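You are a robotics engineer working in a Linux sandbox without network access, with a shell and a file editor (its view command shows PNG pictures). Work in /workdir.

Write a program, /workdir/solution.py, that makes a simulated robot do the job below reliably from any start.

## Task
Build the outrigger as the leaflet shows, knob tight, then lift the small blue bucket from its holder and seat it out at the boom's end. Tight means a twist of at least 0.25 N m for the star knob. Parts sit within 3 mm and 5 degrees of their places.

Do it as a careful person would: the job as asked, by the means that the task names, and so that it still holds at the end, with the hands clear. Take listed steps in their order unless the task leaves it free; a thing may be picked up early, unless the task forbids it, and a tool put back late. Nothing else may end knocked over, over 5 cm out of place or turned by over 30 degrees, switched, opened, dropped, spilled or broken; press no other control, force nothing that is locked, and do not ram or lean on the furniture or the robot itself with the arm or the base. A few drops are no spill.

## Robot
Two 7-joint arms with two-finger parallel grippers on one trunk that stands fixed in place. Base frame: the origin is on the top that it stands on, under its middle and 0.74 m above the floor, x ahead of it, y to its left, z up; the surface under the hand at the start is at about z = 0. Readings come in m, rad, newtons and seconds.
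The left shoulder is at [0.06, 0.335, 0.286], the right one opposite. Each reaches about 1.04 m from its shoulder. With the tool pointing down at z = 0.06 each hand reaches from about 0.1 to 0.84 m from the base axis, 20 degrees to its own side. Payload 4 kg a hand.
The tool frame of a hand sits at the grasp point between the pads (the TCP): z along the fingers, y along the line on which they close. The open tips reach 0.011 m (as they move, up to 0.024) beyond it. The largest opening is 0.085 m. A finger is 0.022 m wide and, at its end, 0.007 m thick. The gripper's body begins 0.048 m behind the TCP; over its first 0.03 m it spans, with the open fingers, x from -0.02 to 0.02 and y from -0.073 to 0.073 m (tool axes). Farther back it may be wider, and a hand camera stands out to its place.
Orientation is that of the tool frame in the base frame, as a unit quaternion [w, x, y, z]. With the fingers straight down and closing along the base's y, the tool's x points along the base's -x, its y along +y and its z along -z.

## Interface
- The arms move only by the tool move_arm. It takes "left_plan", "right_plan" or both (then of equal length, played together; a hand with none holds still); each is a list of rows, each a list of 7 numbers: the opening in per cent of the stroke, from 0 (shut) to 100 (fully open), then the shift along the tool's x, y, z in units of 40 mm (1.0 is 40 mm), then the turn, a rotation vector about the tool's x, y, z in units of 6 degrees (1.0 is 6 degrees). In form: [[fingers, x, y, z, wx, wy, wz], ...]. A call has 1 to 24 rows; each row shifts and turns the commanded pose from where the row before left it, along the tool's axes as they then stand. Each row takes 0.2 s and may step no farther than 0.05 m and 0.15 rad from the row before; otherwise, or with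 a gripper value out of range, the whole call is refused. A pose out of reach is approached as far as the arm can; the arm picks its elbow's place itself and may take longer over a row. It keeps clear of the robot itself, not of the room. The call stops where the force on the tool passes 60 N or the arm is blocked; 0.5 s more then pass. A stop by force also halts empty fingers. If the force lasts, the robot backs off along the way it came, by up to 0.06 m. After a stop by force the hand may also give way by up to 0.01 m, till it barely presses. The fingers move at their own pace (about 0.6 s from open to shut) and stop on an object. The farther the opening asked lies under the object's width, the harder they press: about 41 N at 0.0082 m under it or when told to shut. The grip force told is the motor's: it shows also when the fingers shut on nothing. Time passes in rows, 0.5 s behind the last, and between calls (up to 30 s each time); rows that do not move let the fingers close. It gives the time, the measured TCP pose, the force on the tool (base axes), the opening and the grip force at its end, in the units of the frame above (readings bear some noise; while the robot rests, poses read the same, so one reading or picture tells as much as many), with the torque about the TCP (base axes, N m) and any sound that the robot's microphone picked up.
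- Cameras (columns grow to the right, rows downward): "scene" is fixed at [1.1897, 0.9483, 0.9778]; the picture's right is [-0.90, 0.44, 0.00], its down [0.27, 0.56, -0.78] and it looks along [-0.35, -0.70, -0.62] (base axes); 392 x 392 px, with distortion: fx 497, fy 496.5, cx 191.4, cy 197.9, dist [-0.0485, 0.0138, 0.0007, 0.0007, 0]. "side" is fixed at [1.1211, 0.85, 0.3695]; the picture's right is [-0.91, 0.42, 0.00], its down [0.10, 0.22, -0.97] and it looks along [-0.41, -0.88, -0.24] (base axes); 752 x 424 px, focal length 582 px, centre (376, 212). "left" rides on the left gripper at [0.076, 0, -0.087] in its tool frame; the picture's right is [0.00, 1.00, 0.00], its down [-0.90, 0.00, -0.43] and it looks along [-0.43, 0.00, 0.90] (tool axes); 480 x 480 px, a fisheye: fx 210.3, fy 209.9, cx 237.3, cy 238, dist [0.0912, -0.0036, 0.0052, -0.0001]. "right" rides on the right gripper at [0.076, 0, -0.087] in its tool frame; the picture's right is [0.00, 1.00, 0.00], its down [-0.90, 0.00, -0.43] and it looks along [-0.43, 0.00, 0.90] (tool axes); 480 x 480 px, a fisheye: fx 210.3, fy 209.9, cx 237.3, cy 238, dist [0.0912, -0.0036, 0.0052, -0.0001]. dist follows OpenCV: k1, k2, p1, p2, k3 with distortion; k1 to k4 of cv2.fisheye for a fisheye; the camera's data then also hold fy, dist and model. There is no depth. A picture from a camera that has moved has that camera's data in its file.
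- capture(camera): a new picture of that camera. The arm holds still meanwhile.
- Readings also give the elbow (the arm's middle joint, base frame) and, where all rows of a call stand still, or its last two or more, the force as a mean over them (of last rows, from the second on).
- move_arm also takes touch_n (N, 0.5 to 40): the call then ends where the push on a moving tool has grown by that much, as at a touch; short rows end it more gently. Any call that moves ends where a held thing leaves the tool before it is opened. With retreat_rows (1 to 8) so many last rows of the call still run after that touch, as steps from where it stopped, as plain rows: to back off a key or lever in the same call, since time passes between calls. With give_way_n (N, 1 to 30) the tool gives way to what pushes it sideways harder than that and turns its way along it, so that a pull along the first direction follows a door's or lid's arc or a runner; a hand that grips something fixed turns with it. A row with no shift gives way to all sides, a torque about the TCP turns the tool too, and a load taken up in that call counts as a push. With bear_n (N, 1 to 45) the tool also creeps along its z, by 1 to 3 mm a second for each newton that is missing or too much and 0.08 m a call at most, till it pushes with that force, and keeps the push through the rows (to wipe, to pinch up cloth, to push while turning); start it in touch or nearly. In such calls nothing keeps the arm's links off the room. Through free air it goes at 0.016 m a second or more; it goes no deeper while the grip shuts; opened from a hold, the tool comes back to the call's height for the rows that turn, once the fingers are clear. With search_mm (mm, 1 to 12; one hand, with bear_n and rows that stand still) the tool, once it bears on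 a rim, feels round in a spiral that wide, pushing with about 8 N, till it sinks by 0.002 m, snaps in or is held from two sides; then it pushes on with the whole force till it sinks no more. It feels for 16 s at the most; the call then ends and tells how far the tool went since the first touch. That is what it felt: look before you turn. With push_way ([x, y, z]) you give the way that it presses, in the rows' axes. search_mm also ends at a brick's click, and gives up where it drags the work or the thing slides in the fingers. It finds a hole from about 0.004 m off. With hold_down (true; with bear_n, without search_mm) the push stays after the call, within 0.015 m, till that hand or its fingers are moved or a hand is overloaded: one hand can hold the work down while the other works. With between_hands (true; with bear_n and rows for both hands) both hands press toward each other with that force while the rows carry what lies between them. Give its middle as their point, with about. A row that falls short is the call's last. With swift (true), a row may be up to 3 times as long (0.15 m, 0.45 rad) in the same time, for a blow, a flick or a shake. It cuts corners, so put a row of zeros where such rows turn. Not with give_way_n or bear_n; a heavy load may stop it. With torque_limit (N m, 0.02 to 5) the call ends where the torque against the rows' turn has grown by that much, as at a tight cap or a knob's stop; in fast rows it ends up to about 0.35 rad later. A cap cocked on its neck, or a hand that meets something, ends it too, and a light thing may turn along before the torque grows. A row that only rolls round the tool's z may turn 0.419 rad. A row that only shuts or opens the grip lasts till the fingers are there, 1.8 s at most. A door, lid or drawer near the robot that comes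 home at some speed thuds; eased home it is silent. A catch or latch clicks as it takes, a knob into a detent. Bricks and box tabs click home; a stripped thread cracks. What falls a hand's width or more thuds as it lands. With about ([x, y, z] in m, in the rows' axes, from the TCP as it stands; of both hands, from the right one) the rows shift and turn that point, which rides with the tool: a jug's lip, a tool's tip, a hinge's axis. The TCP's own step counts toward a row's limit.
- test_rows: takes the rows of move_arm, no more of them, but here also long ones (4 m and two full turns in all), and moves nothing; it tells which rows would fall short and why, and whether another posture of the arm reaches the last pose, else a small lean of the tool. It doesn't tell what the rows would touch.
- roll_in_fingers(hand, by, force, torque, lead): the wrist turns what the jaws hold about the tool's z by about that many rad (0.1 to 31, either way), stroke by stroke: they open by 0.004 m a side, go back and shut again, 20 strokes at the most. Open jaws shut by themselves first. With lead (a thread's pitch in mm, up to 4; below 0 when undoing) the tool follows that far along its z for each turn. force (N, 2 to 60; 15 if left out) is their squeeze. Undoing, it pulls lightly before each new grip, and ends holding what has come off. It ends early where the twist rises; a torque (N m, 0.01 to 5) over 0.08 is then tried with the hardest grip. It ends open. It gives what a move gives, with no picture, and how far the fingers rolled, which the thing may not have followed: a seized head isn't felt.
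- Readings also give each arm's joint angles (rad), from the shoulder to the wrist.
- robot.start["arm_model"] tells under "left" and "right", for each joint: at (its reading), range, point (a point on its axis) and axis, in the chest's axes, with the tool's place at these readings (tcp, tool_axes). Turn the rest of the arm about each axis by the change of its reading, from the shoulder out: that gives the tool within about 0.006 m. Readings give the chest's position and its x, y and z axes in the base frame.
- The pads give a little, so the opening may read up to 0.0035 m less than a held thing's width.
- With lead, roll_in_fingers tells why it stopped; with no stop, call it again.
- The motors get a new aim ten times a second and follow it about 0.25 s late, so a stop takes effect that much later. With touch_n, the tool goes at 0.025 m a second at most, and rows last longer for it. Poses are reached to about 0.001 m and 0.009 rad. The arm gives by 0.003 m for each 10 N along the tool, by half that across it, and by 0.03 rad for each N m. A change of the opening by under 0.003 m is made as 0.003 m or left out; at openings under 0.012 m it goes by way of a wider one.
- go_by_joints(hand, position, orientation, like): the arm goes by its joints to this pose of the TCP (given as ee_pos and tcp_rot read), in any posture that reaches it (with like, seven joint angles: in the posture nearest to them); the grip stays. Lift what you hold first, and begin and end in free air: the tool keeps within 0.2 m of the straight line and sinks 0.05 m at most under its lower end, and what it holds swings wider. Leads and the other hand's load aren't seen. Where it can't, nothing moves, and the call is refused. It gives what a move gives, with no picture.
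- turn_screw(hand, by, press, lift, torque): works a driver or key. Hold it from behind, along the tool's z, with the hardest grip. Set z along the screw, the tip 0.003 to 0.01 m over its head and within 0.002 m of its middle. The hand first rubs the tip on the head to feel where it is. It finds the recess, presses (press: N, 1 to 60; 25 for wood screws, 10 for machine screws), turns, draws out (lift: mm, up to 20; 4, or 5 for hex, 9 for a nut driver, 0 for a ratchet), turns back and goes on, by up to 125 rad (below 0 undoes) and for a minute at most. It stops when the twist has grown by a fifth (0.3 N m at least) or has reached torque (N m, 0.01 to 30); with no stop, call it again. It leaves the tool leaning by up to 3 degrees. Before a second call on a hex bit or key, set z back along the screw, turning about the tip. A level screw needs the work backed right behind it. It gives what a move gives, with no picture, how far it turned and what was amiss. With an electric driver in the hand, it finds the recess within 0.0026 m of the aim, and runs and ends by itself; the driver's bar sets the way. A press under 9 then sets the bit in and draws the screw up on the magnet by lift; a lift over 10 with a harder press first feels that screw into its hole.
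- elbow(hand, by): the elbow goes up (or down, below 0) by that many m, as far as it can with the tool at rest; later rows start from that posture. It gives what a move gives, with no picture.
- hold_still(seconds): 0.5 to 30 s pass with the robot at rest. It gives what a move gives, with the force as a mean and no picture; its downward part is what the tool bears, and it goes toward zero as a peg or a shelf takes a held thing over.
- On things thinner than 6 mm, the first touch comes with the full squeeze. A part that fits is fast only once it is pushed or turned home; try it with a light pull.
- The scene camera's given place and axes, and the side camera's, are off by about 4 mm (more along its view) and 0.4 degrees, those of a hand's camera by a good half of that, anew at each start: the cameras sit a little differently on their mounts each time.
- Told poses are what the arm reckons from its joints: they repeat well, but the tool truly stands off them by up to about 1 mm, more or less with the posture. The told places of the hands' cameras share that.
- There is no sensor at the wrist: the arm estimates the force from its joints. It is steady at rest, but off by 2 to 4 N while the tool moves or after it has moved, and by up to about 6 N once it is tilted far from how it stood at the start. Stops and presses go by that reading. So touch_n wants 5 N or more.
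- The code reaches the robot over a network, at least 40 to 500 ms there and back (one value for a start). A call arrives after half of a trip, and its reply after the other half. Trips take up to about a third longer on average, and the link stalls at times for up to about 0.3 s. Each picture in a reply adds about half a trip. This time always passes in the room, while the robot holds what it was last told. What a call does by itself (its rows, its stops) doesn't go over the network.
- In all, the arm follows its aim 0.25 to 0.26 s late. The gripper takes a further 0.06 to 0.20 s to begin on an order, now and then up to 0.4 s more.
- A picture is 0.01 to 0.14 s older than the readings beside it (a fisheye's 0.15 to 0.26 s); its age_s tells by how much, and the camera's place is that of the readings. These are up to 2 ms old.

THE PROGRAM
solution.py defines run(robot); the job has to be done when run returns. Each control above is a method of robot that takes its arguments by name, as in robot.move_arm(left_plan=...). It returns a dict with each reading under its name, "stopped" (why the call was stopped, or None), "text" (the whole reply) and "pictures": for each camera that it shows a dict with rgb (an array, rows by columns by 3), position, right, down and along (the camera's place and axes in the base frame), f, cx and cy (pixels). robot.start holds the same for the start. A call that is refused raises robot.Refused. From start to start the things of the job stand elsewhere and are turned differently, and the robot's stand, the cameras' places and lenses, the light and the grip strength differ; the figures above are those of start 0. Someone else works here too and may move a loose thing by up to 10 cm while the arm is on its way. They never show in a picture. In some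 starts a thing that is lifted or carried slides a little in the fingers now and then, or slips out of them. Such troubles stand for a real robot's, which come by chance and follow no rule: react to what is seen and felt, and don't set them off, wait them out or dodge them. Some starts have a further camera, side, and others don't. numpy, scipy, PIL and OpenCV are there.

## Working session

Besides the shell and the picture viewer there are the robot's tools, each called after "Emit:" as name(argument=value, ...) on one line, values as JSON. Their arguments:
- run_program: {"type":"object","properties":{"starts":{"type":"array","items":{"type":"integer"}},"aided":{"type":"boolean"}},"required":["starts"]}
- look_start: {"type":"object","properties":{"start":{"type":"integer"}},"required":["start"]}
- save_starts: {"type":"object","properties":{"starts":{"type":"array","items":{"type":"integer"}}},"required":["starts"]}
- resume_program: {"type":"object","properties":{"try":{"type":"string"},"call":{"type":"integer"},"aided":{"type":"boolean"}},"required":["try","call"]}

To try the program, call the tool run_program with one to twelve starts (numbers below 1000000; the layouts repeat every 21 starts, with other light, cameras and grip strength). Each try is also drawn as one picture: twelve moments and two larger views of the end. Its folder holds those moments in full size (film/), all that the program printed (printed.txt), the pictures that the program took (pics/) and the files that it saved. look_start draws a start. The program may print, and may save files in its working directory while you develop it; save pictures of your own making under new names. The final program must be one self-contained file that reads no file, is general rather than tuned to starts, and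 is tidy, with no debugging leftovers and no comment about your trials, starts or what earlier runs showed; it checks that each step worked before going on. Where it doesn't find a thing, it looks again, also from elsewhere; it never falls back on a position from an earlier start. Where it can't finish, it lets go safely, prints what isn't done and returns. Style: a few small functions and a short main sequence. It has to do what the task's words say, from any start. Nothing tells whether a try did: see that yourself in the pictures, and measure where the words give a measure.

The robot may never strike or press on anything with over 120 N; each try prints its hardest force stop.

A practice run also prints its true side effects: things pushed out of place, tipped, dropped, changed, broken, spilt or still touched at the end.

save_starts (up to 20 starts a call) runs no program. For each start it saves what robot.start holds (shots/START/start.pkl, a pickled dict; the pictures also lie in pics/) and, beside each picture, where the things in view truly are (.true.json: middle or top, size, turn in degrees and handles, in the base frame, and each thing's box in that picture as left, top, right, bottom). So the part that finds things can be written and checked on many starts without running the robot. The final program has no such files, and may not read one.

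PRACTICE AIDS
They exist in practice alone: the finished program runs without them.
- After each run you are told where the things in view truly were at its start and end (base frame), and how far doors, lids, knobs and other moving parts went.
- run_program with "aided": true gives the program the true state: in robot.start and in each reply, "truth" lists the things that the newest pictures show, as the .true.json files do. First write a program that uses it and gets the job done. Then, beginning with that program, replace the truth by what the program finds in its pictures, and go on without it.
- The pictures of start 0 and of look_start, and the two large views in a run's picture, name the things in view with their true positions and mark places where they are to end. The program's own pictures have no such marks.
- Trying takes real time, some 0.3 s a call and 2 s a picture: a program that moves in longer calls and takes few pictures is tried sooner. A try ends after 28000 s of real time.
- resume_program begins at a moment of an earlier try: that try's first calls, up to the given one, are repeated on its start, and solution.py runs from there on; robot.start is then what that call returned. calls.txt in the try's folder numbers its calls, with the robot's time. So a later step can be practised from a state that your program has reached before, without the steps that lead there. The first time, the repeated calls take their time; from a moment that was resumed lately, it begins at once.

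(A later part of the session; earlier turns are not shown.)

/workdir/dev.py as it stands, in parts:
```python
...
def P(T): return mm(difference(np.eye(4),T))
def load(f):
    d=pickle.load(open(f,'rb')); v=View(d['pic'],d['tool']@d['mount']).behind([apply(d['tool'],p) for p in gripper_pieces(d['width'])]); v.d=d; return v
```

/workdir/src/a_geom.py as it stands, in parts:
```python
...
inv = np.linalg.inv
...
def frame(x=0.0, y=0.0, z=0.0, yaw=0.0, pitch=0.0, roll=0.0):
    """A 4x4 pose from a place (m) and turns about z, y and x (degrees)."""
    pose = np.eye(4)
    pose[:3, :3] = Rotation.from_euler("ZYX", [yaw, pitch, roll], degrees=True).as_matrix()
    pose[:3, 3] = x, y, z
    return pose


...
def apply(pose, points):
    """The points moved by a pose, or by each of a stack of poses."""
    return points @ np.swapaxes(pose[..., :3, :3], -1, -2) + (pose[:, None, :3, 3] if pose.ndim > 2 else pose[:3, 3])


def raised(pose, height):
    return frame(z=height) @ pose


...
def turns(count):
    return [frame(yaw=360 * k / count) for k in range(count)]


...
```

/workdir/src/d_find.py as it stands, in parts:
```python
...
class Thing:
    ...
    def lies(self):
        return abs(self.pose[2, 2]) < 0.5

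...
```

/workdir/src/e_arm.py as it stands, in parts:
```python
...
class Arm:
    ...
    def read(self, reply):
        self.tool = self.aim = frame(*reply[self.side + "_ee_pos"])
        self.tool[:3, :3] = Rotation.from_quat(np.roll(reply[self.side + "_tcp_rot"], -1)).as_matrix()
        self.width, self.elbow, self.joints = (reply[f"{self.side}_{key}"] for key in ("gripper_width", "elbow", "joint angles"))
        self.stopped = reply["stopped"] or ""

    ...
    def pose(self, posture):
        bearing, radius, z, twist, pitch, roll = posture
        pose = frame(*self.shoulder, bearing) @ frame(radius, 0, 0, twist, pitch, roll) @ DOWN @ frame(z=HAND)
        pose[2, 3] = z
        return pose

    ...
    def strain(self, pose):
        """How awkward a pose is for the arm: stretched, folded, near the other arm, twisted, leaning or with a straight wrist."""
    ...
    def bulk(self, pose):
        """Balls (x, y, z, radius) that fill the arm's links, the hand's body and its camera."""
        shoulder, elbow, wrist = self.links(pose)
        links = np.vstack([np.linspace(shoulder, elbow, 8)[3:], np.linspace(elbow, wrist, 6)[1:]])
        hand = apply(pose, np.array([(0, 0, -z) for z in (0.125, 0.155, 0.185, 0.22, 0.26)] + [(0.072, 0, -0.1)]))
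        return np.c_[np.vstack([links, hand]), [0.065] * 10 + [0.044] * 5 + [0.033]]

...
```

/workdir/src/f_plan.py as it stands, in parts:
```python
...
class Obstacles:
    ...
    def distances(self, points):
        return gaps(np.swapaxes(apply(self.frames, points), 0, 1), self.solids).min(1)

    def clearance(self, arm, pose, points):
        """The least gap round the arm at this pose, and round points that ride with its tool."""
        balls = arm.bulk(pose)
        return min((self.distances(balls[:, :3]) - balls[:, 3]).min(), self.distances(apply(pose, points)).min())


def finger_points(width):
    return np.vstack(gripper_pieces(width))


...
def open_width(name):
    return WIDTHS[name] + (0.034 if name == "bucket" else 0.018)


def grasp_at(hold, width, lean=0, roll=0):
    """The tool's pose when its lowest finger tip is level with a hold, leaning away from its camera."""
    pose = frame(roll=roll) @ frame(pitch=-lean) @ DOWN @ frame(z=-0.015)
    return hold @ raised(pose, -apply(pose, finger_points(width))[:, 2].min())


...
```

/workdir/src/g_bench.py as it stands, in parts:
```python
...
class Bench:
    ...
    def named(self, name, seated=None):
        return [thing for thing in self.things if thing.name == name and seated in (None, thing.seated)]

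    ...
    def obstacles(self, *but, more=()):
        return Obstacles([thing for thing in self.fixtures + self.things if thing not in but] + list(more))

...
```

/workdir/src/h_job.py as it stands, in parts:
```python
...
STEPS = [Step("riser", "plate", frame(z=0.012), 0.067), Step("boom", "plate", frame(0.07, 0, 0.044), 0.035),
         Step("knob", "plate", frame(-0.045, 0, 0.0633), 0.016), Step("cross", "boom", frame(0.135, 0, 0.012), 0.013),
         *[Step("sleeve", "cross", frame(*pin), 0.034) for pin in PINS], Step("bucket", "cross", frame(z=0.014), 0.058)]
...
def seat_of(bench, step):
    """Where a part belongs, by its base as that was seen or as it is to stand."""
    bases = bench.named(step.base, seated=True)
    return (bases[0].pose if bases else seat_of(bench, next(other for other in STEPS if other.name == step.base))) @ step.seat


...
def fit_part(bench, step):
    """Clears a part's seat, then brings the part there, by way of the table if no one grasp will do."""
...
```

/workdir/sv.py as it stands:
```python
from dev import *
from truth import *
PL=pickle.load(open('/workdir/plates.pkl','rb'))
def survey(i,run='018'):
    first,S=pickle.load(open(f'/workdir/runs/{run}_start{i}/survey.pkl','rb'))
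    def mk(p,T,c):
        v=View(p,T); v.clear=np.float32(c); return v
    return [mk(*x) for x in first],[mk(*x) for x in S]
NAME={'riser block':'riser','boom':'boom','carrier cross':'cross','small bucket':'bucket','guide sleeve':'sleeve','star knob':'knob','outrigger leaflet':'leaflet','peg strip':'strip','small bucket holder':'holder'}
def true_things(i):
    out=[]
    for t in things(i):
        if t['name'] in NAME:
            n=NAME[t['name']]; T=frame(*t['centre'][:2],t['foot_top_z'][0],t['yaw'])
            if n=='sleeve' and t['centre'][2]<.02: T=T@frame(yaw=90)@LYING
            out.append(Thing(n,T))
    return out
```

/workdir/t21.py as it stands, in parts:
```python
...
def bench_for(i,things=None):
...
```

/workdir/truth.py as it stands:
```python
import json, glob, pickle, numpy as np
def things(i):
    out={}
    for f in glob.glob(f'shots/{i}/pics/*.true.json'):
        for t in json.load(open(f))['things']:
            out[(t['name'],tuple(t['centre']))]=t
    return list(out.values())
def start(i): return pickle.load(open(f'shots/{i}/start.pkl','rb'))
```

View /workdir/runs/027_start2/film.png

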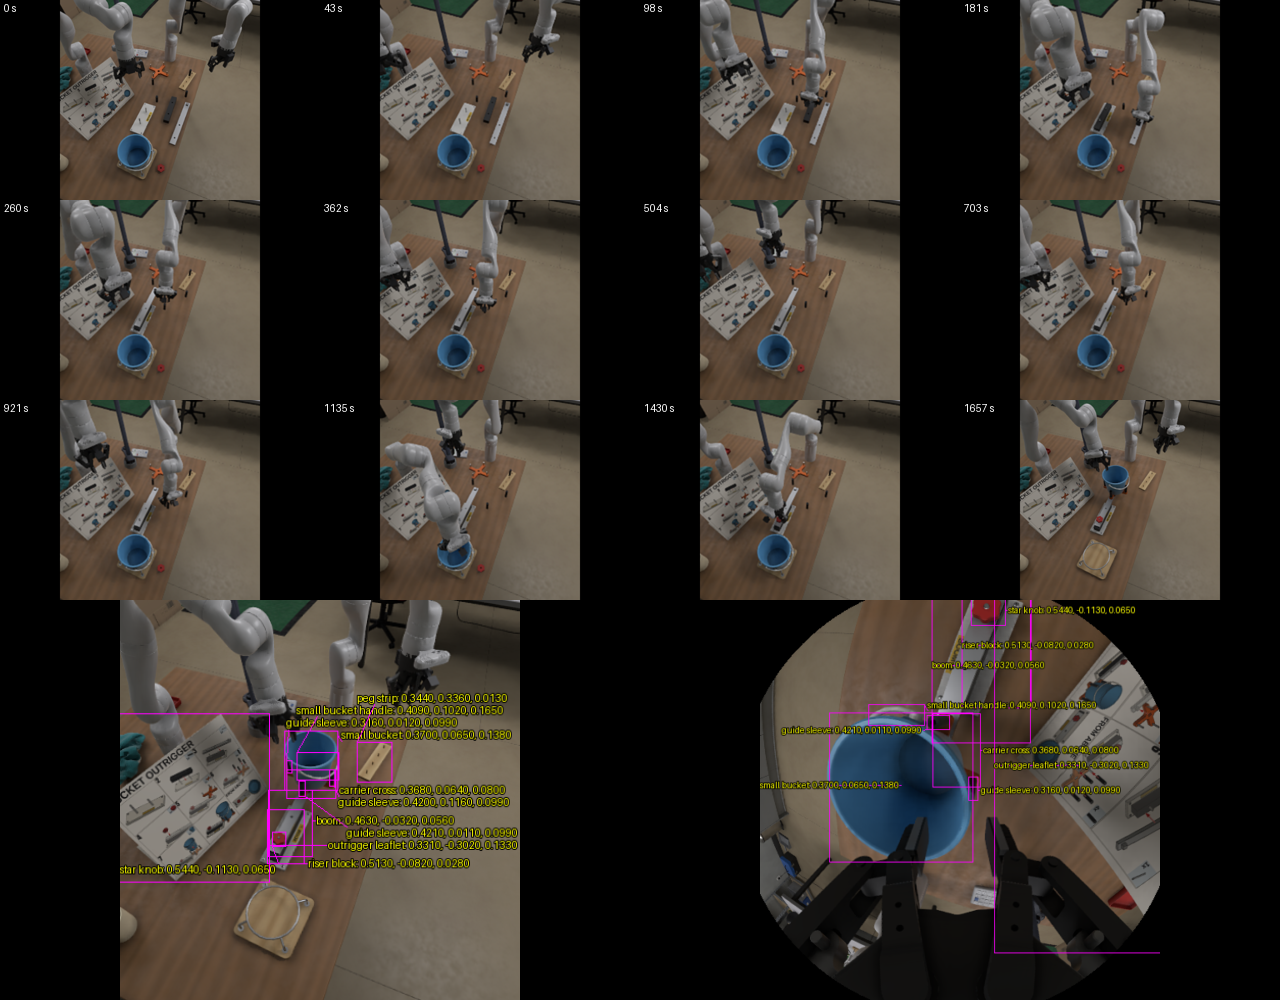

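```bash
cd /workdir && cat > t25.py <<'EOF'
from t21 import *
i=int(sys.argv[1]); b=bench_for(i)
for st in STEPS[:2]: fit_part(b,st)
knob=b.named('knob')[0]; ob=b.obstacles(knob); pts=finger_points(open_width('knob')); seat=seat_of(b,STEPS[2])
print(P(knob.pose),[(t.name,P(t.pose)) for t in b.things if t.name in('bucket','holder')])
for arm in b.arms:
  for lean in (20,30,40,50,55,60):
    g=grasp_at(frame(z=0.004),0.04,lean); row=[]
    for k,a in enumerate(turns(36)):
        p=knob.pose@a@g
        s=max(arm.strain(p),arm.strain(raised(p,.02)))
        if s<np.inf:
            c=ob.clearance(arm,p,pts); room=min(ob.clearance(arm,raised(p,z),pts) for z in (.008,.03,.05))
            if c>-.01: row.append(f'{np.degrees(np.arctan2(p[1,0],p[0,0])):.0f}:s{s:.1f},c{c*1000:.0f},r{room*1000:.0f},b{1000*(arm.bulk(p)@(0,0,1,-1)).min():.0f}')
    print(arm.side,lean,row, 'places',sum(max(arm.strain(seat@a@g),arm.strain(raised(seat@a@g,.016)))<np.inf and ob.clearance(arm,seat@a@g,pts)>.001 for a in turns(36)))
EOF
python3 t25.py 2
```

```text
[ 833. -105.    0.    0.    0.  -83.] [('bucket', array([ 734., -201.,   14.,    0.,    0.,  132.])), ('holder', array([ 734., -201.,    0.,    0.,    0.,  132.]))]
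left 20 [] places 23
left 30 [] places 21
left 40 ['-53:s0.9,c2,r0,b80', '-43:s0.5,c0,r0,b80', '-33:s0.5,c0,r0,b80', '-23:s0.5,c-0,r0,b80'] places 20
left 50 ['-63:s1.0,c11,r6,b63', '-53:s1.7,c2,r0,b63', '-43:s2.6,c0,r0,b63', '-33:s3.0,c0,r0,b63', '-23:s3.0,c0,r0,b63'] places 19
left 55 ['-63:s1.7,c11,r7,b54', '-53:s3.1,c2,r0,b54', '-43:s4.1,c0,r0,b54', '-33:s4.5,c0,r0,b54', '-23:s4.5,c0,r0,b54'] places 15
left 60 ['-73:s2.2,c16,r15,b43', '-63:s2.9,c11,r7,b43', '-53:s4.3,c1,r0,b43', '-43:s5.4,c0,r0,b43', '-33:s6.0,c0,r0,b43', '-23:s5.9,c0,r0,b43', '-13:s5.2,c-7,r-12,b43'] places 13
right 20 ['-13:s1.0,c-5,r-5,b103'] places 29
right 30 ['-33:s1.1,c-1,r0,b93', '-23:s0.3,c0,r0,b93', '-13:s0.3,c-8,r-8,b93'] places 29
right 40 ['-33:s0.5,c0,r0,b80', '-23:s0.5,c-0,r0,b80'] places 27
right 50 ['-33:s0.8,c0,r0,b63', '-23:s1.6,c0,r0,b63'] places 23
right 55 ['-33:s1.1,c-1,r0,b54', '-23:s2.6,c0,r0,b54'] places 17
right 60 ['-33:s1.9,c-6,r-3,b43', '-23:s3.6,c0,r0,b43', '-13:s5.2,c-7,r-12,b43'] places 14
```

```bash
cd /workdir && cat > t26.py <<'EOF'
from sv import *
for i in range(21):
    pl=PL[i]; ts=sorted(true_things(i),key=lambda t:t.name)
    def r(t):
        p=P(inv(pl)@t.pose); return f'{p[0]:4.0f},{p[1]:4.0f}'+(f',{np.degrees(np.arctan2(*(inv(pl)@t.pose)[[1,0],0])):4.0f}' if t.name in('boom','riser','leaflet','bucket','strip') else 'L' if t.lies() else '')
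    print(f'{i:2d} pl {pl[0,3]*1000:.0f},{pl[1,3]*1000:4.0f},{np.degrees(np.arctan2(pl[1,0],pl[0,0])):3.0f}',' '.join(f'{t.name[:2]} {r(t)}' for t in ts if t.name!='holder'))
EOF
python3 t26.py
```

```text
 0 pl 606,-219, 90 bo   60,-149,   3 bu -254,  11,   3 cr  533,  77 kn -208,-166 le    2, 250,   9 ri   98,  78,  -1 sl  197,-248 sl  368,-237 sl  338, -85 sl  472,-102
 1 pl 511, -81,135 bo    0,-212,  -2 bu -282,  81, -37 cr  337, -15 kn -260,-179 le   67, 237,   1 ri  -69,-102,  -7 sl   62,  74 sl   19,  10 sl  511,  63 sl  228,-256 st  379,-175,   0
 2 pl 513, -80,135 bo   59,-226,  -1 bu -242, -72,  -3 cr  420,  62 kn -243,-210 le  -30, 285, -15 ri  118,-137,   2 sl  467,-173 sl  267,-201 sl  155, -29 sl  288,  56 st  414,-173, -10
 3 pl 604,-219, 90 bo  -51,-201,-180 bu -255,  47,  -3 cr  467,  75 kn -294,-183 le  -34, 264,  -2 ri   34, -93,  -1 sl  -50,-149 sl  394,-159 sl  516,-100 sl  300,   1 st  322,-169,  25
 4 pl 513, -81,135 bo    9,-188,-172 bu -248,  52,   0 cr  425,  70 kn -116,-103 le   67, 276,  -7 ri  198,  36,-117 sl  196,-159 sl  350,-244 sl  195,-201 sl  348, -72 st  380,-174,   0
 5 pl 344,-230, 45 bo   38,-184,   3 bu -235, -56, -14 cr  478,  14 kn -167,-205 le   80, 233,   1 ri  230,  30,  48 sl   64, -66 sl  565,-173 sl  147,-246 sl  142,-110
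 6 pl 606,-219, 90 bo  -13,-211,   1 bu -209, -71,   2 cr  405,   5 kn -308,-228 le   -3, 198,  -1 ri   77,-126, -19 sl  -56, -96L sl  182,  58 sl  479,-155 sl  568,-120 st  386,-165,  -6
 7 pl 604,-221, 90 bo   85,-178,   0 bu -275, -18,   7 cr  405,  20 kn -234,-156 le  -19, 265,  -8 ri  -59,-107, -10 sl  179,  54 sl  182,-108 sl  231,  14 sl  123,  94
 8 pl 273,-654, 45 bo  -17,-177,  -3 bu -266,  70, -15 cr  363, -22 kn -129, -80 le   74, 206,  -2 ri  169, -32,  59 sl   23,  -4 sl  515,-166 sl  499, -28 sl  509,-233
 9 pl 512, -82,135 bo   26,-206,   5 bu -265,   7,  -3 cr  336,  51 kn -216,-144 le   -1, 265,   1 ri   25,-107,  13 sl   83, -14 sl  212, -37 sl  392,-227 sl  221,-195 st  381,-175,   0
10 pl 281,-205, -0 bo  109,-196,  -3 bu -276,  41,  -7 cr  437,  21 kn -110,-187 le    8, 270,  -2 ri  -39, -84,   0 sl   98, -78 sl  259,  15 sl  254,  59 sl  246, -68 st  380,-174,   0
11 pl 510, -82,135 bo  -19,-178,  -2 bu -266,   4,  18 cr  435,  71 kn -252,-170 le   -2, 276,   5 ri  -14,-109,   7 sl  188,   7 sl  482,-120 sl  134, -91 sl  182,-153 st  379,-176,   0
12 pl 513, -81,135 bo    0,-132, 175 bu -282,  41,  -6 cr  297,   8 kn -208,-125 le   90, 271,   2 ri   -1, 100, 169 sl  534,-200 sl  379,-106 sl  244,-150 sl  378, 137 st  380,-173,   0
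13 pl 605,-221, 90 bo   54,-221,  -4 bu -267,-113, -36 cr  524,  -6 kn  -64,-130 le    7, 220,  13 ri  146, -29,-130 sl   72,-139 sl  187,-138 sl  346,  96 sl  269,  -5
14 pl 513, -81,135 bo   44,-189,   1 bu -254,  -0,   2 cr  364, 114 kn -217,-184 le  -11, 248, -12 ri  -27,-109, 172 sl   37,-234 sl  236,-165 sl  473,-116 sl  144,  47 st  380,-174,   0
15 pl 329,-156,  0 bo   66,-222,   1 bu -222, -25,   2 cr  508,  40 kn   36, -78 le  137, 254,  16 ri  215,  -7, -92 sl  350, -55 sl  106,-103 sl  342,  32 sl  391,-233
16 pl 511, -81,134 bo   89,-179,  -0 bu -264,  -5,  -9 cr  275, -26 kn -123,-219 le  125, 237,  -2 ri  -10,-108,  -2 sl  152, -44 sl  -23, -33 sl  112, -85 sl  222,-237 st  381,-172,   1
17 pl 606,-220, 90 bo   -2,-196,  -4 bu -273,  16,  13 cr  252, -44 kn -269,-150 le  -25, 287,  13 ri  -49, -91, -10 sl  121,-119 sl  203,-204 sl  406,  33 sl  466, -45
18 pl 607,-220, 90 bo   79,-213,   1 bu -265,  51,  13 cr  490, -14 kn -225,-156 le   76, 179,  -8 ri  -13,-100,   4 sl   13,  10 sl  543,-186 sl  217, -22 sl  194,-150 st  379,-174,  -0
19 pl 442, -82,135 bo   79,-187,   1 bu -282,  94, -20 cr  331, -20 kn -184,-208 le   79, 234,   7 ri  -71,-115,  -2 sl  155, -48 sl  405,-239 sl  340,-227 sl  468,  19 st  381,-176,  -0
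20 pl 600,-222, 90 bo   57,-210,   6 bu -282, -13,  25 cr  386, 115 kn   91,-138 le   -3, 272, -13 ri  197,  16, -88 sl  146,  57 sl  499, -98 sl  300, -12 sl  330,-114 st  382,-180,   0
```

```bash
cd /workdir && cat > t25.py <<'EOF'
from t21 import *
i=int(sys.argv[1]); b=bench_for(i)
for st in STEPS[:2]: fit_part(b,st)
knob=b.named('knob')[0]; ob=b.obstacles(knob); seat=seat_of(b,STEPS[2])
for w in (0.058,0.05):
 pts=finger_points(w)
 for arm in b.arms:
  for lean in (20,30,40,50):
   for roll in (0,-6,6,-12,12):
    g=grasp_at(frame(z=0.004),0.04,lean,roll); row=[]
    for k,a in enumerate(turns(36)):
        p=knob.pose@a@g
        s=max(arm.strain(p),arm.strain(raised(p,.02)))
        if s<np.inf:
            c=ob.clearance(arm,p,pts); room=min(ob.clearance(arm,raised(p,z),pts) for z in (.008,.03,.05))
            if c>.0005 and room>.003: row.append(f'{np.degrees(np.arctan2(p[1,0],p[0,0])):.0f}:s{s:.1f},c{c*1000:.0f},r{room*1000:.0f}')
    if row: print(w,arm.side,lean,roll,row)
arm=b.arms[1]; p=knob.pose@turns(36)[0]
for k,a in enumerate(turns(36)):
    p=knob.pose@a@grasp_at(frame(z=0.004),0.04,30)
    if arm.strain(p)<np.inf and ob.clearance(arm,p,pts)>-.002:
        for z in (0,.03,.05):
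          for t in b.things:
            if t is not knob:
                d=Obstacles([t]).distances(apply(raised(p,z),pts))
                if d.min()<.004: print(k,z,t.name,(d<.001).sum(),pts[d.argmin()]*1000,apply(raised(p,z),pts)[d.argmin()])
EOF
python3 t25.py 2
```

```text
0.058 left 40 12 ['-83:s1.3,c8,r5']
0.058 left 50 0 ['-63:s1.0,c11,r6']
0.058 left 50 -6 ['-56:s1.6,c15,r8']
0.058 left 50 6 ['-80:s1.6,c14,r10']
0.058 left 50 12 ['-87:s0.9,c11,r9']
0.05 left 40 12 ['-83:s1.3,c10,r7']
0.05 left 50 0 ['-63:s1.0,c14,r6']
0.05 left 50 -6 ['-56:s1.6,c18,r7']
0.05 left 50 6 ['-80:s1.6,c17,r13', '-70:s1.2,c8,r6']
0.05 left 50 12 ['-87:s0.9,c14,r11']
5 0 bucket 14 [-12.5   65.12 -47.95] [ 0.76 -0.14  0.06]
5 0 holder 0 [-12.5   63.42 -38.94] [ 0.77 -0.14  0.06]
5 0.03 bucket 18 [-12.5   65.12 -47.95] [ 0.76 -0.14  0.09]
5 0.05 bucket 19 [-12.5   65.12 -47.95] [ 0.76 -0.14  0.11]
6 0 bucket 22 [-12.5   65.12 -47.95] [ 0.77 -0.15  0.06]
6 0 holder 2 [-12.5   61.71 -29.92] [ 0.78 -0.15  0.05]
6 0.03 bucket 23 [-12.5   61.71 -29.92] [ 0.78 -0.15  0.08]
6 0.05 bucket 25 [-17.5   36.29 -36.06] [ 0.78 -0.12  0.1 ]
```

```bash
cd /workdir && ls runs/026_start1/*bucket* runs/026_start3/*bucket* && python3 - <<'EOF'
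import cv2,glob,numpy as np
ims=[]
for s in (1,3):
    fs=sorted(glob.glob(f'runs/026_start{s}/fit*bucket.jpg'))
    ims.append(np.hstack([cv2.resize(cv2.imread(f),(480,480),interpolation=cv2.INTER_AREA) for f in (fs[0],fs[2],fs[-1])]))
cv2.imwrite('v/a.png',np.vstack(ims))
EOF
grep -h "ERR" runs/026_start5/log.txt | cut -c1-170
```

```text
runs/026_start1/fit45_bucket.jpg
runs/026_start1/fit46_hold_bucket.jpg
runs/026_start1/fit47_hold_bucket.jpg
runs/026_start1/fit49_bucket.jpg
runs/026_start3/fit46_bucket.jpg
runs/026_start3/fit47_hold_bucket.jpg
runs/026_start3/fit48_hold_bucket.jpg
runs/026_start3/fit50_bucket.jpg
refit[1] riser share 0.77 moved [ 0.6 -0.7 -0.   0.   0.  -0.1] at [231.1  29.8   0.1  -0.    0.   47.9] ERR [ 1.1 -0.5 -0. ]
hold[2] riser moved [ 0.4 -0.1 -1.6 -0.1 -0.1  0.1] w 36.0 ERR [ 0.9  0.  -1.7]
hold[3] riser moved [-0.1  0.1  0.   0.3  0.2 -0. ] w 36.0 ERR [ 0.4 -0.8 -1.3]
refit[5] riser share 0.82 moved [ 0.1 -0.4 -0.   0.   0.  -0. ] at [ 0.1 -0.4 12.   0.   0.  -0. ] ERR [-0.2 -0.2 -0.1]
refit[6] boom share 0.88 moved [-0.3 -0.3  0.  -0.  -0.   0.2] at [  38.9 -184.7    0.1   -0.    -0.     3.3] ERR [ 0.3 -0.6 -0.5]
hold[7] boom moved [ 2.8  0.2  2.6  0.2  0.1 -0. ] w 34.0 ERR [ 3.4 -0.6  2.3]
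hold[8] boom moved [-0.3  0.1 -0.2  0.2 -0.  -0. ] w 34.0 ERR [ 3.2 -0.3  1.9]
hold[10] boom moved [-4.4 -0.1  2.7 -0.1  7.9 -0.3] w 34.0 ERR [ 1.4 -0.2  1.7]
refit[12] boom share 0.81 moved [-1.7 -0.8 -0.  -0.  -0.  -0.7] at [69.1 -0.2 44.   0.   0.  -0.6] ERR [-0.4  0.  -0.6]
refit[13] knob share 0.88 moved [ 1.  -0.1  0.  -0.  -0.   4.7] at [-165.8 -206.2    0.1   -0.     0.   -12.2] ERR [ 0.7 -0.8  0. ]
hold[14] knob moved [-0.3  0.5 -0.3  1.1  0.6 -0. ] w 40.0 ERR [-0.  -0.6 -0.5]
hold[15] knob moved [ 0.3 -0.5  0.5  0.3  0.1 -0. ] w 40.0 ERR [ 0.5 -0.3  0.1]
refit[17] knob share 0.86 moved [ 1.2  0.2  0.  -0.  -0.  -0.6] at [-44.9   0.5  63.3   0.    0.   29.5] ERR [0.8 0.1 0.2]
refit[18] cross share 0.87 moved [ 0.4  0.5 -0.   0.  -0.   0. ] at [478.6  13.9   0.1  -0.    0.   -9.5] ERR [ 0.4 -0.3 -0. ]
hold[19] cross moved [ 0.1 -0.3 -0.9  0.1  0.1  0.1] w 24.0 ERR [ 0.7 -0.4 -0.7]
hold[20] cross moved [ 0.  -0.   0.1  0.1  0.1 -0. ] w 24.0 ERR [ 0.4 -0.9 -0.9]
refit[21] boom share 0.69 moved [ 0.1 -0.7  0.   0.  -0.  -0. ] at [69.2 -0.9 44.   0.   0.  -0.6] ERR [-0.4 -0.7  0.4]
refit[22] cross share 0.91 moved [ 0.3 -0.3 -0.   0.  -0.   0. ] at [204.4  -2.7  56.    0.   -0.   -0.6] ERR [ 0.6 -1.2 -0.1]
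refit[23] sleeve share 0.86 moved [ 0.7  0.5 -0.  -0.  -0.   0.1] at [ 64.9 -66.5   0.1  -0.    0.  -44.2] ERR [ 0.3 -0.5 -0. ]
hold[24] sleeve moved [-0.3  0.5 -0.8  0.2  0.3  0. ] w 15.2 ERR [ 0.2 -0.6 -0.7]
hold[25] sleeve moved [-0.3  0.1 -0.3 -0.1  0.1  0. ] w 15.2 ERR [-0.  -0.7 -1.5]
refit[26] cross share 0.88 moved [ 0.5  0.1 -0.   0.   0.  -0. ] at [205.   -2.7  56.    0.   -0.   -0.6] ERR [ 1.1 -1.1 -0.1]
refit[27] sleeve share 1.00 moved [-0.2 -0.5 -0.   0.   0.  -0.1] at [278.8  -3.9  70.    0.    0.  -20.7] ERR [-0.  -0.9 -0.1]
refit[28] sleeve share 0.99 moved [ 0.1  0.5  0.   0.   0.  -0.1] at [ 142.3 -109.9    0.1   -0.     0.   -43.6] ERR [-0.1 -0.1 -0. ]
hold[29] sleeve moved [ 0.1  0.3 -0.3  0.2 -0.3 -0. ] w 15.9 ERR [ 0.6  0.4 -0.2]
hold[30] sleeve moved [ 0.   0.1 -0.2  0.1 -0.2 -0. ] w 15.9 ERR [ 0.3 -0.1 -0.2]
refit[31] cross share 0.85 moved [ 0.4  0.9  0.  -0.  -0.  -0.3] at [204.9  -1.8  56.    0.   -0.   -0.9] ERR [ 0.3  0.5 -0.1]
refit[32] sleeve share 1.00 moved [ 1.1  0.4 -0.  -0.   0.  -0.5] at [207.2  72.4  70.    0.   -0.  -21.4] ERR [ 0.6  0.4 -0.1]
refit[33] sleeve share 1.00 moved [-0.1  0.2  0.  -0.  -0.   0.4] at [ 147.4 -246.3    0.1   -0.     0.   -45.2] ERR [-0.1 -0.  -0. ]
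hold[34] sleeve moved [ 0.   0.2  0.2  0.1 -0.2 -0. ] w 15.2 ERR [ 0.2 -0.8  0.2]
hold[35] sleeve moved [-0.3  0.1 -0.6  0.1 -0.2 -0. ] w 15.2 ERR [-0.   0.6 -0.1]
refit[36] cross share 0.88 moved [ 0.   1.4 -0.   0.  -0.  -1.1] at [204.5  -1.3  56.    0.   -0.   -1.7] ERR [ 0.6  0.2 -0.1]
refit[37] sleeve share 1.00 moved [ 0.4 -0.8 -0.  -0.   0.  -0.5] at [130.4  -0.1  70.    0.   -0.  -22.1] ERR [ 0.1  0.  -0.1]
refit[38] sleeve share 1.00 moved [ 0.9  0.1  0.   0.  -0.  -0.3] at [ 565.7 -173.4    0.1   -0.     0.   -45.8] ERR [ 0.4 -0.3 -0. ]
hold[39] sleeve moved [-0.1  0.  -0.3 -0.1  0.   0. ] w 15.6 ERR [ 0.1  0.  -0.2]
hold[40] sleeve moved [-0.1  0.  -0.7 -0.   0.1  0. ] w 15.6 ERR [ 0.8 -0.5 -1.3]
refit[41] cross share 0.82 moved [ 0.4  0.2 -0.   0.   0.  -0.4] at [204.8  -2.6  56.    0.   -0.   -1. ] ERR [ 0.9 -1.  -0.1]
refit[42] sleeve share 0.99 moved [ 0.7 -0.1  0.  -0.  -0.   0. ] at [203.6 -77.4  70.    0.    0.  -71. ] ERR [ 1.1 -0.9 -0.1]
refit[43] bucket share 0.94 moved [ 1.  -0.2  0.  -0.   0.  -0.2] at [-235.1  -57.2   14.1   -0.     0.    -5. ] ERR [ 0.1 -0.9 -0. ]
hold[44] bucket moved [ 0.  -2.5 -2.2 -0.5  0.2  0. ] w 10.8 ERR [-0.2 -1.  -1.3]
hold[45] bucket moved [ 0.4 -1.   0.2 -0.2 -0.1 -0. ] w 10.8 ERR [ 0.1 -0.4 -0.1]
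refit[46] cross share 0.91 moved [ 0.1  0.2  0.  -0.   0.  -0.1] at [204.5  -2.5  56.    0.   -0.   -0.7] ERR [-0.  -0.3 -0.1]
refit[47] bucket share 0.88 moved [ 1.3  0.4  0.  -0.   0.  -0.2] at [205.9  -2.2  70.   -0.    0.   -0.3] ERR [ 1.3 -1.3 -0.1]
```

View /workdir/v/a.png

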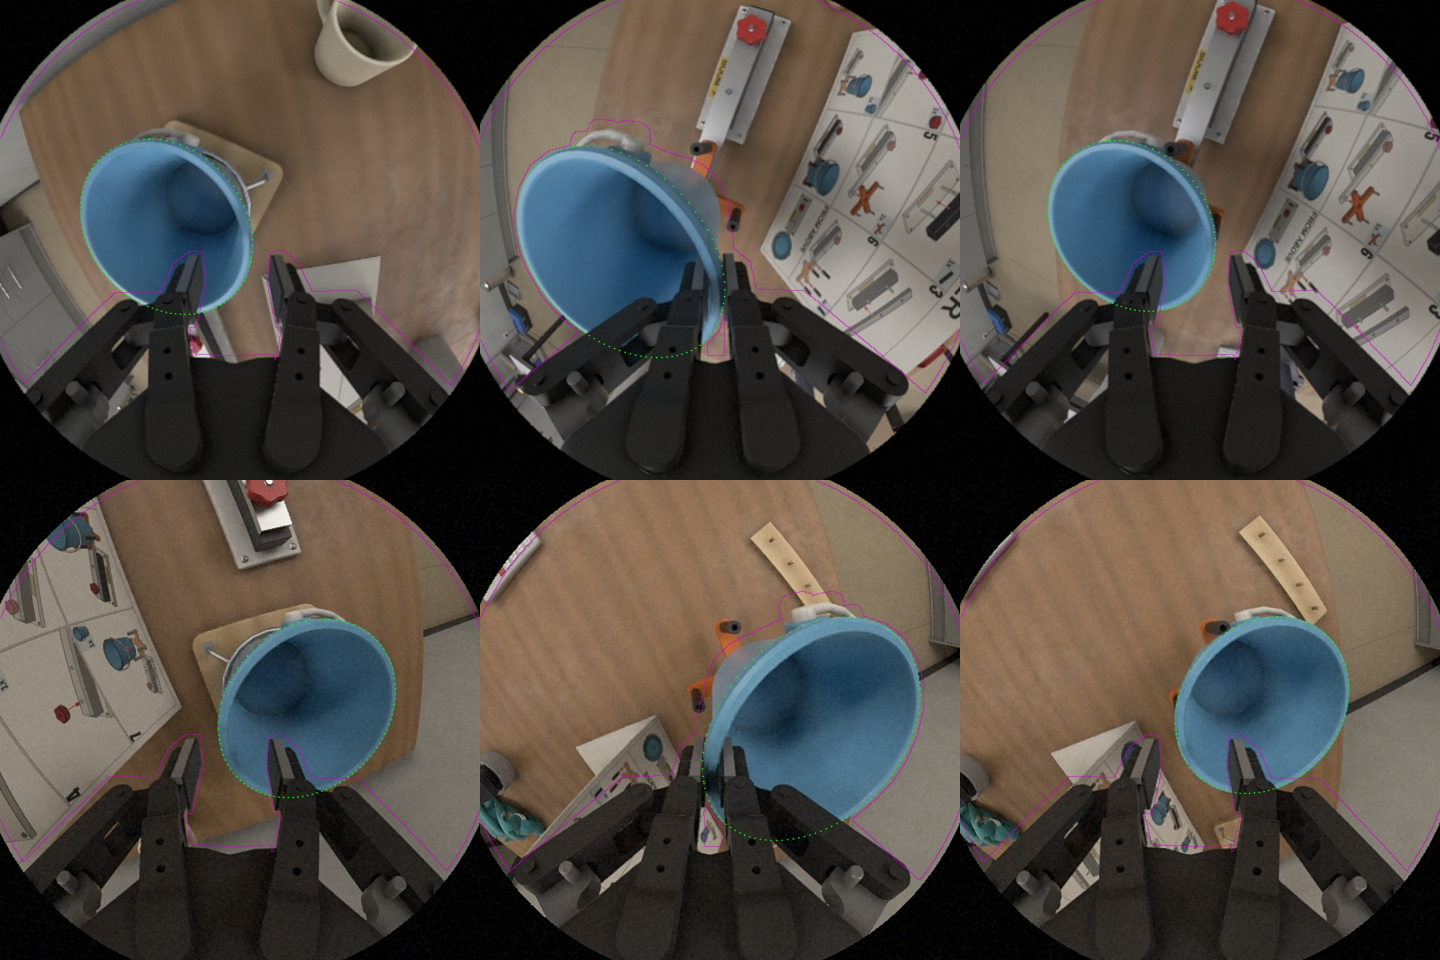

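```bash
cd /workdir && cat > t27.py <<'EOF'
from sv import *
import re
H={'riser':.016,'boom':.0125,'cross':.024,'bucket':.068,'sleeve':.029,'knob':.009}
def holds(pattern):
    for d in sorted(glob.glob(pattern)):
        if not os.path.exists(d+'/log.txt'): continue
        L=open(d+'/log.txt').read()
        m=re.search(r'survey .*?plate \[(.*?)\]',L)
        if not m: continue
        yaw=float(m.group(1).split()[5])
        for m in re.finditer(r'hold\[(\d+)\] (\w+) moved.*?ERR \[(.*?)\]',L):
            f=f'{d}/hold{int(m.group(1)):02d}.pkl'
            if not os.path.exists(f): continue
            pic,pose,tool,w,name,before,held=pickle.load(open(f,'rb'))
            err=frame(yaw=yaw)[:3,:3]@np.array(m.group(3).split(),float)/1000
            true=apply(tool@held,np.array([0,0,H[name]]))-err
            yield dict(d=d,k=int(m.group(1)),name=name,pic=pic,pose=pose,tool=tool,w=w,before=before,held=held,true=true)
if __name__=='__main__':
  last=None
  for h in holds(sys.argv[1]):
    c=np.array([0,0,H[h['name']]]); tl=apply(inv(h['tool']),h['true'])
    first=last is None or last['d']!=h['d'] or not np.allclose(last['held'],h['before'])
    if first: ref=apply(h['before'],c)
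    if h['name'] in sys.argv[2:]: print(h['d'][5:],h['k'],h['name'],'first' if first else '     ','true-planned',((tl-ref)*1000).round(1),'est-true',((apply(h['held'],c)-tl)*1000).round(1),'lean',round(np.degrees(np.arccos(-h['tool'][2,2]))))
    last=h
EOF
python3 t27.py 'runs/02[3-6]*' boom riser cross | sort -s -k3,3
```

```text
026_start1 11 boom first true-planned [ 0.9 -0.7 -0.1] est-true [0.2 0.7 0.2] lean 0
026_start1 12 boom       true-planned [ 1.5 -1.  -0. ] est-true [-0.2  1.   0.2] lean 0
026_start2 11 boom first true-planned [-0.  -0.2  0.6] est-true [-0.3  0.1 -0.3] lean 0
026_start2 12 boom       true-planned [-0.  -0.5  0.5] est-true [-0.3  0.4 -0.2] lean 0
026_start3 7 boom first true-planned [-0.2  0.1  0.3] est-true [ 0.2  0.3 -0. ] lean 12
026_start3 8 boom       true-planned [ 0.7  0.3 -0.1] est-true [-0.9  0.1  0.1] lean 12
026_start5 7 boom first true-planned [-0.6 -0.9 -0.3] est-true [ 3.4  0.8 -2.3] lean 0
026_start5 8 boom       true-planned [-0.7 -0.5 -0.5] est-true [ 3.2  0.3 -1.9] lean 0
026_start5 10 boom       true-planned [-1.5 -0.3 -3.3] est-true [ 1.4  0.2 -1.7] lean 1
026_start6 7 boom first true-planned [ 0.1 -1.2 -0.9] est-true [-0.7  0.4  0.2] lean 16
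026_start6 8 boom       true-planned [ 0.2 -0.6 -0.7] est-true [-0.7 -0.2  0. ] lean 16
026_start8 11 boom first true-planned [0.7 0.4 0.7] est-true [-0.4 -0.5  0.1] lean 0
026_start8 12 boom       true-planned [ 1.2 -0.3  0.3] est-true [-0.9  0.2  0.5] lean 0
026_start1 21 cross first true-planned [ 0.4 -0.5 -0.5] est-true [-0.2  0.3  0.7] lean 0
026_start1 22 cross       true-planned [ 1.3 -0.2  2.1] est-true [-0.3  0.   0.5] lean 0
026_start2 21 cross first true-planned [-0.  -0.7 -0. ] est-true [0.3 0.5 0.2] lean 0
026_start2 22 cross       true-planned [0.  0.7 0.2] est-true [ 0.3 -1.   0.2] lean 0
026_start3 21 cross first true-planned [-0.4  0.4  0.3] est-true [ 0.2 -0.3  1. ] lean 0
026_start3 22 cross       true-planned [ 0.2 -0.1  0.9] est-true [-0.3  0.1  0.3] lean 0
026_start5 19 cross first true-planned [0.1 0.6 0.2] est-true [ 0.3 -0.8  0.7] lean 0
026_start5 20 cross       true-planned [-0.5  0.2 -0.1] est-true [ 0.9 -0.4  0.9] lean 0
026_start8 21 cross first true-planned [1.1 0.1 0.6] est-true [-0.2  0.1  0.3] lean 0
026_start8 22 cross       true-planned [0.8 0.2 0.3] est-true [0.1 0.  0.7] lean 0
026_start1 6 riser first true-planned [ 0.1  0.2 -0.2] est-true [ 0.1 -0.1  1.4] lean 0
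026_start1 7 riser       true-planned [0.4 0.4 0.1] est-true [-0.2 -0.4  1.2] lean 1
026_start2 2 riser first true-planned [-0.5  0.1 -0. ] est-true [-0.3 -0.2  0.8] lean 1
026_start2 3 riser       true-planned [-0.4 -0.9  0.7] est-true [-0.4  0.7  0.2] lean 0
026_start3 2 riser first true-planned [-1.3  0.1  0.1] est-true [ 0.3 -0.1  0.8] lean 0
026_start3 3 riser       true-planned [-1.2 -0.1  0.7] est-true [ 0.2 -0.1  0.2] lean 0
026_start5 2 riser first true-planned [ 0.3  0.6 -0.1] est-true [-0.6 -0.7  1.7] lean 0
026_start5 3 riser       true-planned [0.1 0.7 0.2] est-true [-0.4 -0.8  1.3] lean 0
026_start6 2 riser first true-planned [-0.  -0.2  0.5] est-true [-0.3  0.3  0.4] lean 10
026_start6 3 riser       true-planned [ 0.3 -0.   0.1] est-true [-0.7  0.1  0.9] lean 10
026_start8 6 riser first true-planned [ 0.3 -0.4 -0.8] est-true [-0.6  0.4  0.9] lean 0
026_start8 7 riser       true-planned [ 0.9 -0.3 -0.2] est-true [-1.2  0.3  0.4] lean 1
```

```bash
cd /workdir && python3 t27.py 'runs/02[3-6]*' knob sleeve bucket | sort -s -k3,3 | awk '{$1=substr($1,10)}1' | cut -c1-100; python3 - <<'EOF'
import cv2,numpy as np
cv2.imwrite('v/a.png',np.hstack([cv2.imread('runs/026_start5/fit07_hold_boom.jpg')[:760,180:780],cv2.imread('runs/026_start5/fit10_hold_boom.jpg')[:760,180:780]]))
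EOF
```

```text
1 46 bucket first true-planned [-1.6 2.8 2.6] est-true [-0.1 -0.1 0.1] lean 8
1 47 bucket true-planned [-1.2 2.9 1.6] est-true [-0.3 0.1 0.9] lean 10
2 46 bucket first true-planned [-1.5 3.3 1.1] est-true [-0.2 -0.9 0.4] lean 8
2 47 bucket true-planned [-1.2 3.1 2.1] est-true [-0.3 -0.3 -0.5] lean 10
3 47 bucket first true-planned [ 0.7 -1.9 2.4] est-true [ 0.4 -0.8 -0. ] lean 8
3 48 bucket true-planned [ 0.4 -2.6 3. ] est-true [ 0.9 -0.4 -0.4] lean 10
5 44 bucket first true-planned [0.1 1. 0.8] est-true [-0.4 1.1 1.2] lean 8
5 45 bucket true-planned [-0.3 2.4 1.6] est-true [-0. 0.4 0. ] lean 9
8 46 bucket first true-planned [-1.1 2.3 0.8] est-true [-0.3 0.2 1.2] lean 8
8 47 bucket true-planned [-0.7 2.7 1.7] est-true [-0.6 0.3 0.3] lean 9
1 16 knob first true-planned [ 0.1 -0.2 0.4] est-true [ 0.5 0.2 -1.1] lean 20
1 17 knob true-planned [-0.4 -0.2 0.3] est-true [ 0.9 0.1 -1. ] lean 21
2 16 knob first true-planned [-0. -0.9 0.4] est-true [-3.1 0.8 7.6] lean 50
2 17 knob true-planned [ 0.4 -0.2 1.1] est-true [-1.4 -0. 3.3] lean 40
3 12 knob first true-planned [0.1 1. 1. ] est-true [ 0.8 -1.1 -0.9] lean 10
3 13 knob true-planned [-0. 0.7 1.1] est-true [ 0.8 -0.8 -0.8] lean 10
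5 14 knob first true-planned [-0.9 -0.2 0.1] est-true [0.7 0.2 0.3] lean 15
5 15 knob true-planned [-0.2 -0.1 0. ] est-true [ 0.5 0. -0.2] lean 14
6 12 knob first true-planned [0.3 0.3 0.2] est-true [ 0.3 -0.4 -1.1] lean 20
8 16 knob first true-planned [0. 0.3 0.5] est-true [ 0. -0.4 -0.3] lean 0
8 17 knob true-planned [-0.3 -0.1 0.5] est-true [-0.1 -0.1 0.5] lean 0
1 2 sleeve first true-planned [0.2 0.3 0.3] est-true [-0.3 -0.2 0.9] lean 0
1 3 sleeve true-planned [-0.2 -0.4 0.7] est-true [0.2 0.5 0.4] lean 1
1 26 sleeve first true-planned [0.3 0.1 0.4] est-true [-0.2 -0.2 -0. ] lean 0
1 27 sleeve true-planned [-0.4 -0.4 1. ] est-true [ 0.5 0.3 -0.5] lean 1
1 31 sleeve first true-planned [ 0.4 -0.4 0.3] est-true [-1. 0.4 0.8] lean 0
1 32 sleeve true-planned [-0.4 0.3 0.6] est-true [-0.4 -0.3 0.7] lean 0
1 36 sleeve first true-planned [ 0. -1.1 0.1] est-true [-0.8 0.9 0.5] lean 0
1 37 sleeve true-planned [-0.1 -0.1 0.4] est-true [-0.7 -0. 0.4] lean 0
1 41 sleeve first true-planned [ 0.5 -0. -0.1] est-true [-0.5 -0.2 0.6] lean 30
1 42 sleeve true-planned [ 0.3 -0.1 -0.7] est-true [-0.5 -0.1 1.4] lean 30
2 7 sleeve first true-planned [-0.4 0.3 -0.4] est-true [ 0.3 -0.4 -0.4] lean 0
2 8 sleeve true-planned [-0.7 -0.2 -0. ] est-true [ 0.3 0.2 -0.1] lean 0
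2 26 sleeve first true-planned [-1. 0.3 -1.1] est-true [ 0.3 -0.4 0.9] lean 0
2 27 sleeve true-planned [-1.1 0.5 -0.3] est-true [ 0. -0.6 0.4] lean 0
2 31 sleeve first true-planned [-0.7 0.3 0.2] est-true [ 0.6 -0.3 -0.5] lean 0
2 32 sleeve true-planned [-0.2 0.1 -0.3] est-true [ 0. -0.2 0.2] lean 0
2 36 sleeve first true-planned [-0.4 0.1 0.1] est-true [ 0.1 -0.1 0. ] lean 0
2 37 sleeve true-planned [ 0.2 -0.3 -0.5] est-true [-1. 0.2 -0. ] lean 0
2 41 sleeve first true-planned [-0.7 -0.8 -0.6] est-true [0.3 0.5 0.1] lean 15
2 42 sleeve true-planned [ 0.2 -1.2 -0.9] est-true [-0.7 0.9 0.6] lean 15
3 17 sleeve first true-planned [ 0.7 0.1 -0.5] est-true [-0.5 -0.3 0.9] lean 0
3 18 sleeve true-planned [0.1 0.6 0.1] est-true [-0. -0.7 0.5] lean 0
3 26 sleeve first true-planned [ 0.6 -0.1 0. ] est-true [-0.7 0.1 0.3] lean 10
3 27 sleeve true-planned [-0.1 0.2 -0.9] est-true [-0.1 -0.2 1.4] lean 10
3 31 sleeve first true-planned [-0. -0. -0.] est-true [ 0.3 -0.1 0.4] lean 0
3 32 sleeve true-planned [-0.1 -0.1 -0.3] est-true [ 0.3 -0.1 0.8] lean 0
3 36 sleeve first true-planned [0.2 0.3 0.6] est-true [-0.6 -0.3 -0.2] lean 10
3 37 sleeve true-planned [0.3 0.3 0.3] est-true [-0.7 -0.3 0.2] lean 11
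3 42 sleeve first true-planned [ 0. 0.2 -0.3] est-true [-0.2 -0.2 0.6] lean 10
3 43 sleeve true-planned [-0.2 0.6 -0.4] est-true [-0.1 -0.6 0.7] lean 10
5 24 sleeve first true-planned [-1. 0.3 0.1] est-true [ 0.5 -0.3 0.7] lean 1
5 25 sleeve true-planned [-1.4 -0. -0.4] est-true [0.7 0.1 1.5] lean 0
5 29 sleeve first true-planned [-0.3 0.5 0.1] est-true [ 0.3 -0.7 0.2] lean 0
5 30 sleeve true-planned [-0.3 -0.3 0.3] est-true [0.3 0. 0.2] lean 0
5 34 sleeve first true-planned [-0.7 -0.6 0. ] est-true [ 0.7 0.4 -0.2] lean 0
5 35 sleeve true-planned [-0.2 0.4 0.3] est-true [-0.2 -0.6 0.1] lean 0
5 39 sleeve first true-planned [-0.2 0.1 0. ] est-true [-0.1 -0.1 0.2] lean 30
5 40 sleeve true-planned [-0.5 0.8 -0.6] est-true [-0.2 -0.8 1.4] lean 30
8 2 sleeve first true-planned [ 0.4 -0.4 0.7] est-true [-0.7 0.3 -0. ] lean 0
8 3 sleeve true-planned [ 0.2 -0.5 0. ] est-true [-0.4 0.5 0.5] lean 0
8 26 sleeve first true-planned [ 0.2 -0.3 0.3] est-true [-0.5 0.2 -0.2] lean 0
8 27 sleeve true-planned [ 0.1 -0.2 -0.5] est-true [-0.2 0.2 0.3] lean 0
8 31 sleeve first true-planned [-0.1 -0.4 0.1] est-true [-0.6 0.3 0.6] lean 0
8 32 sleeve true-planned [ 0.4 -0.4 0.7] est-true [-1.3 0.3 0.3] lean 0
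8 36 sleeve first true-planned [-0. 0.4 -0. ] est-true [-0.4 -0.5 0.3] lean 10
8 37 sleeve true-planned [ 0.4 0.1 -0.4] est-true [-0.9 -0.2 0.8] lean 10
8 41 sleeve first true-planned [ 1.2 0.2 -0.4] est-true [-1.2 -0.3 0.6] lean 10
8 42 sleeve true-planned [ 1.2 -0.3 -1.5] est-true [-1.2 0.2 1.7] lean 10
```

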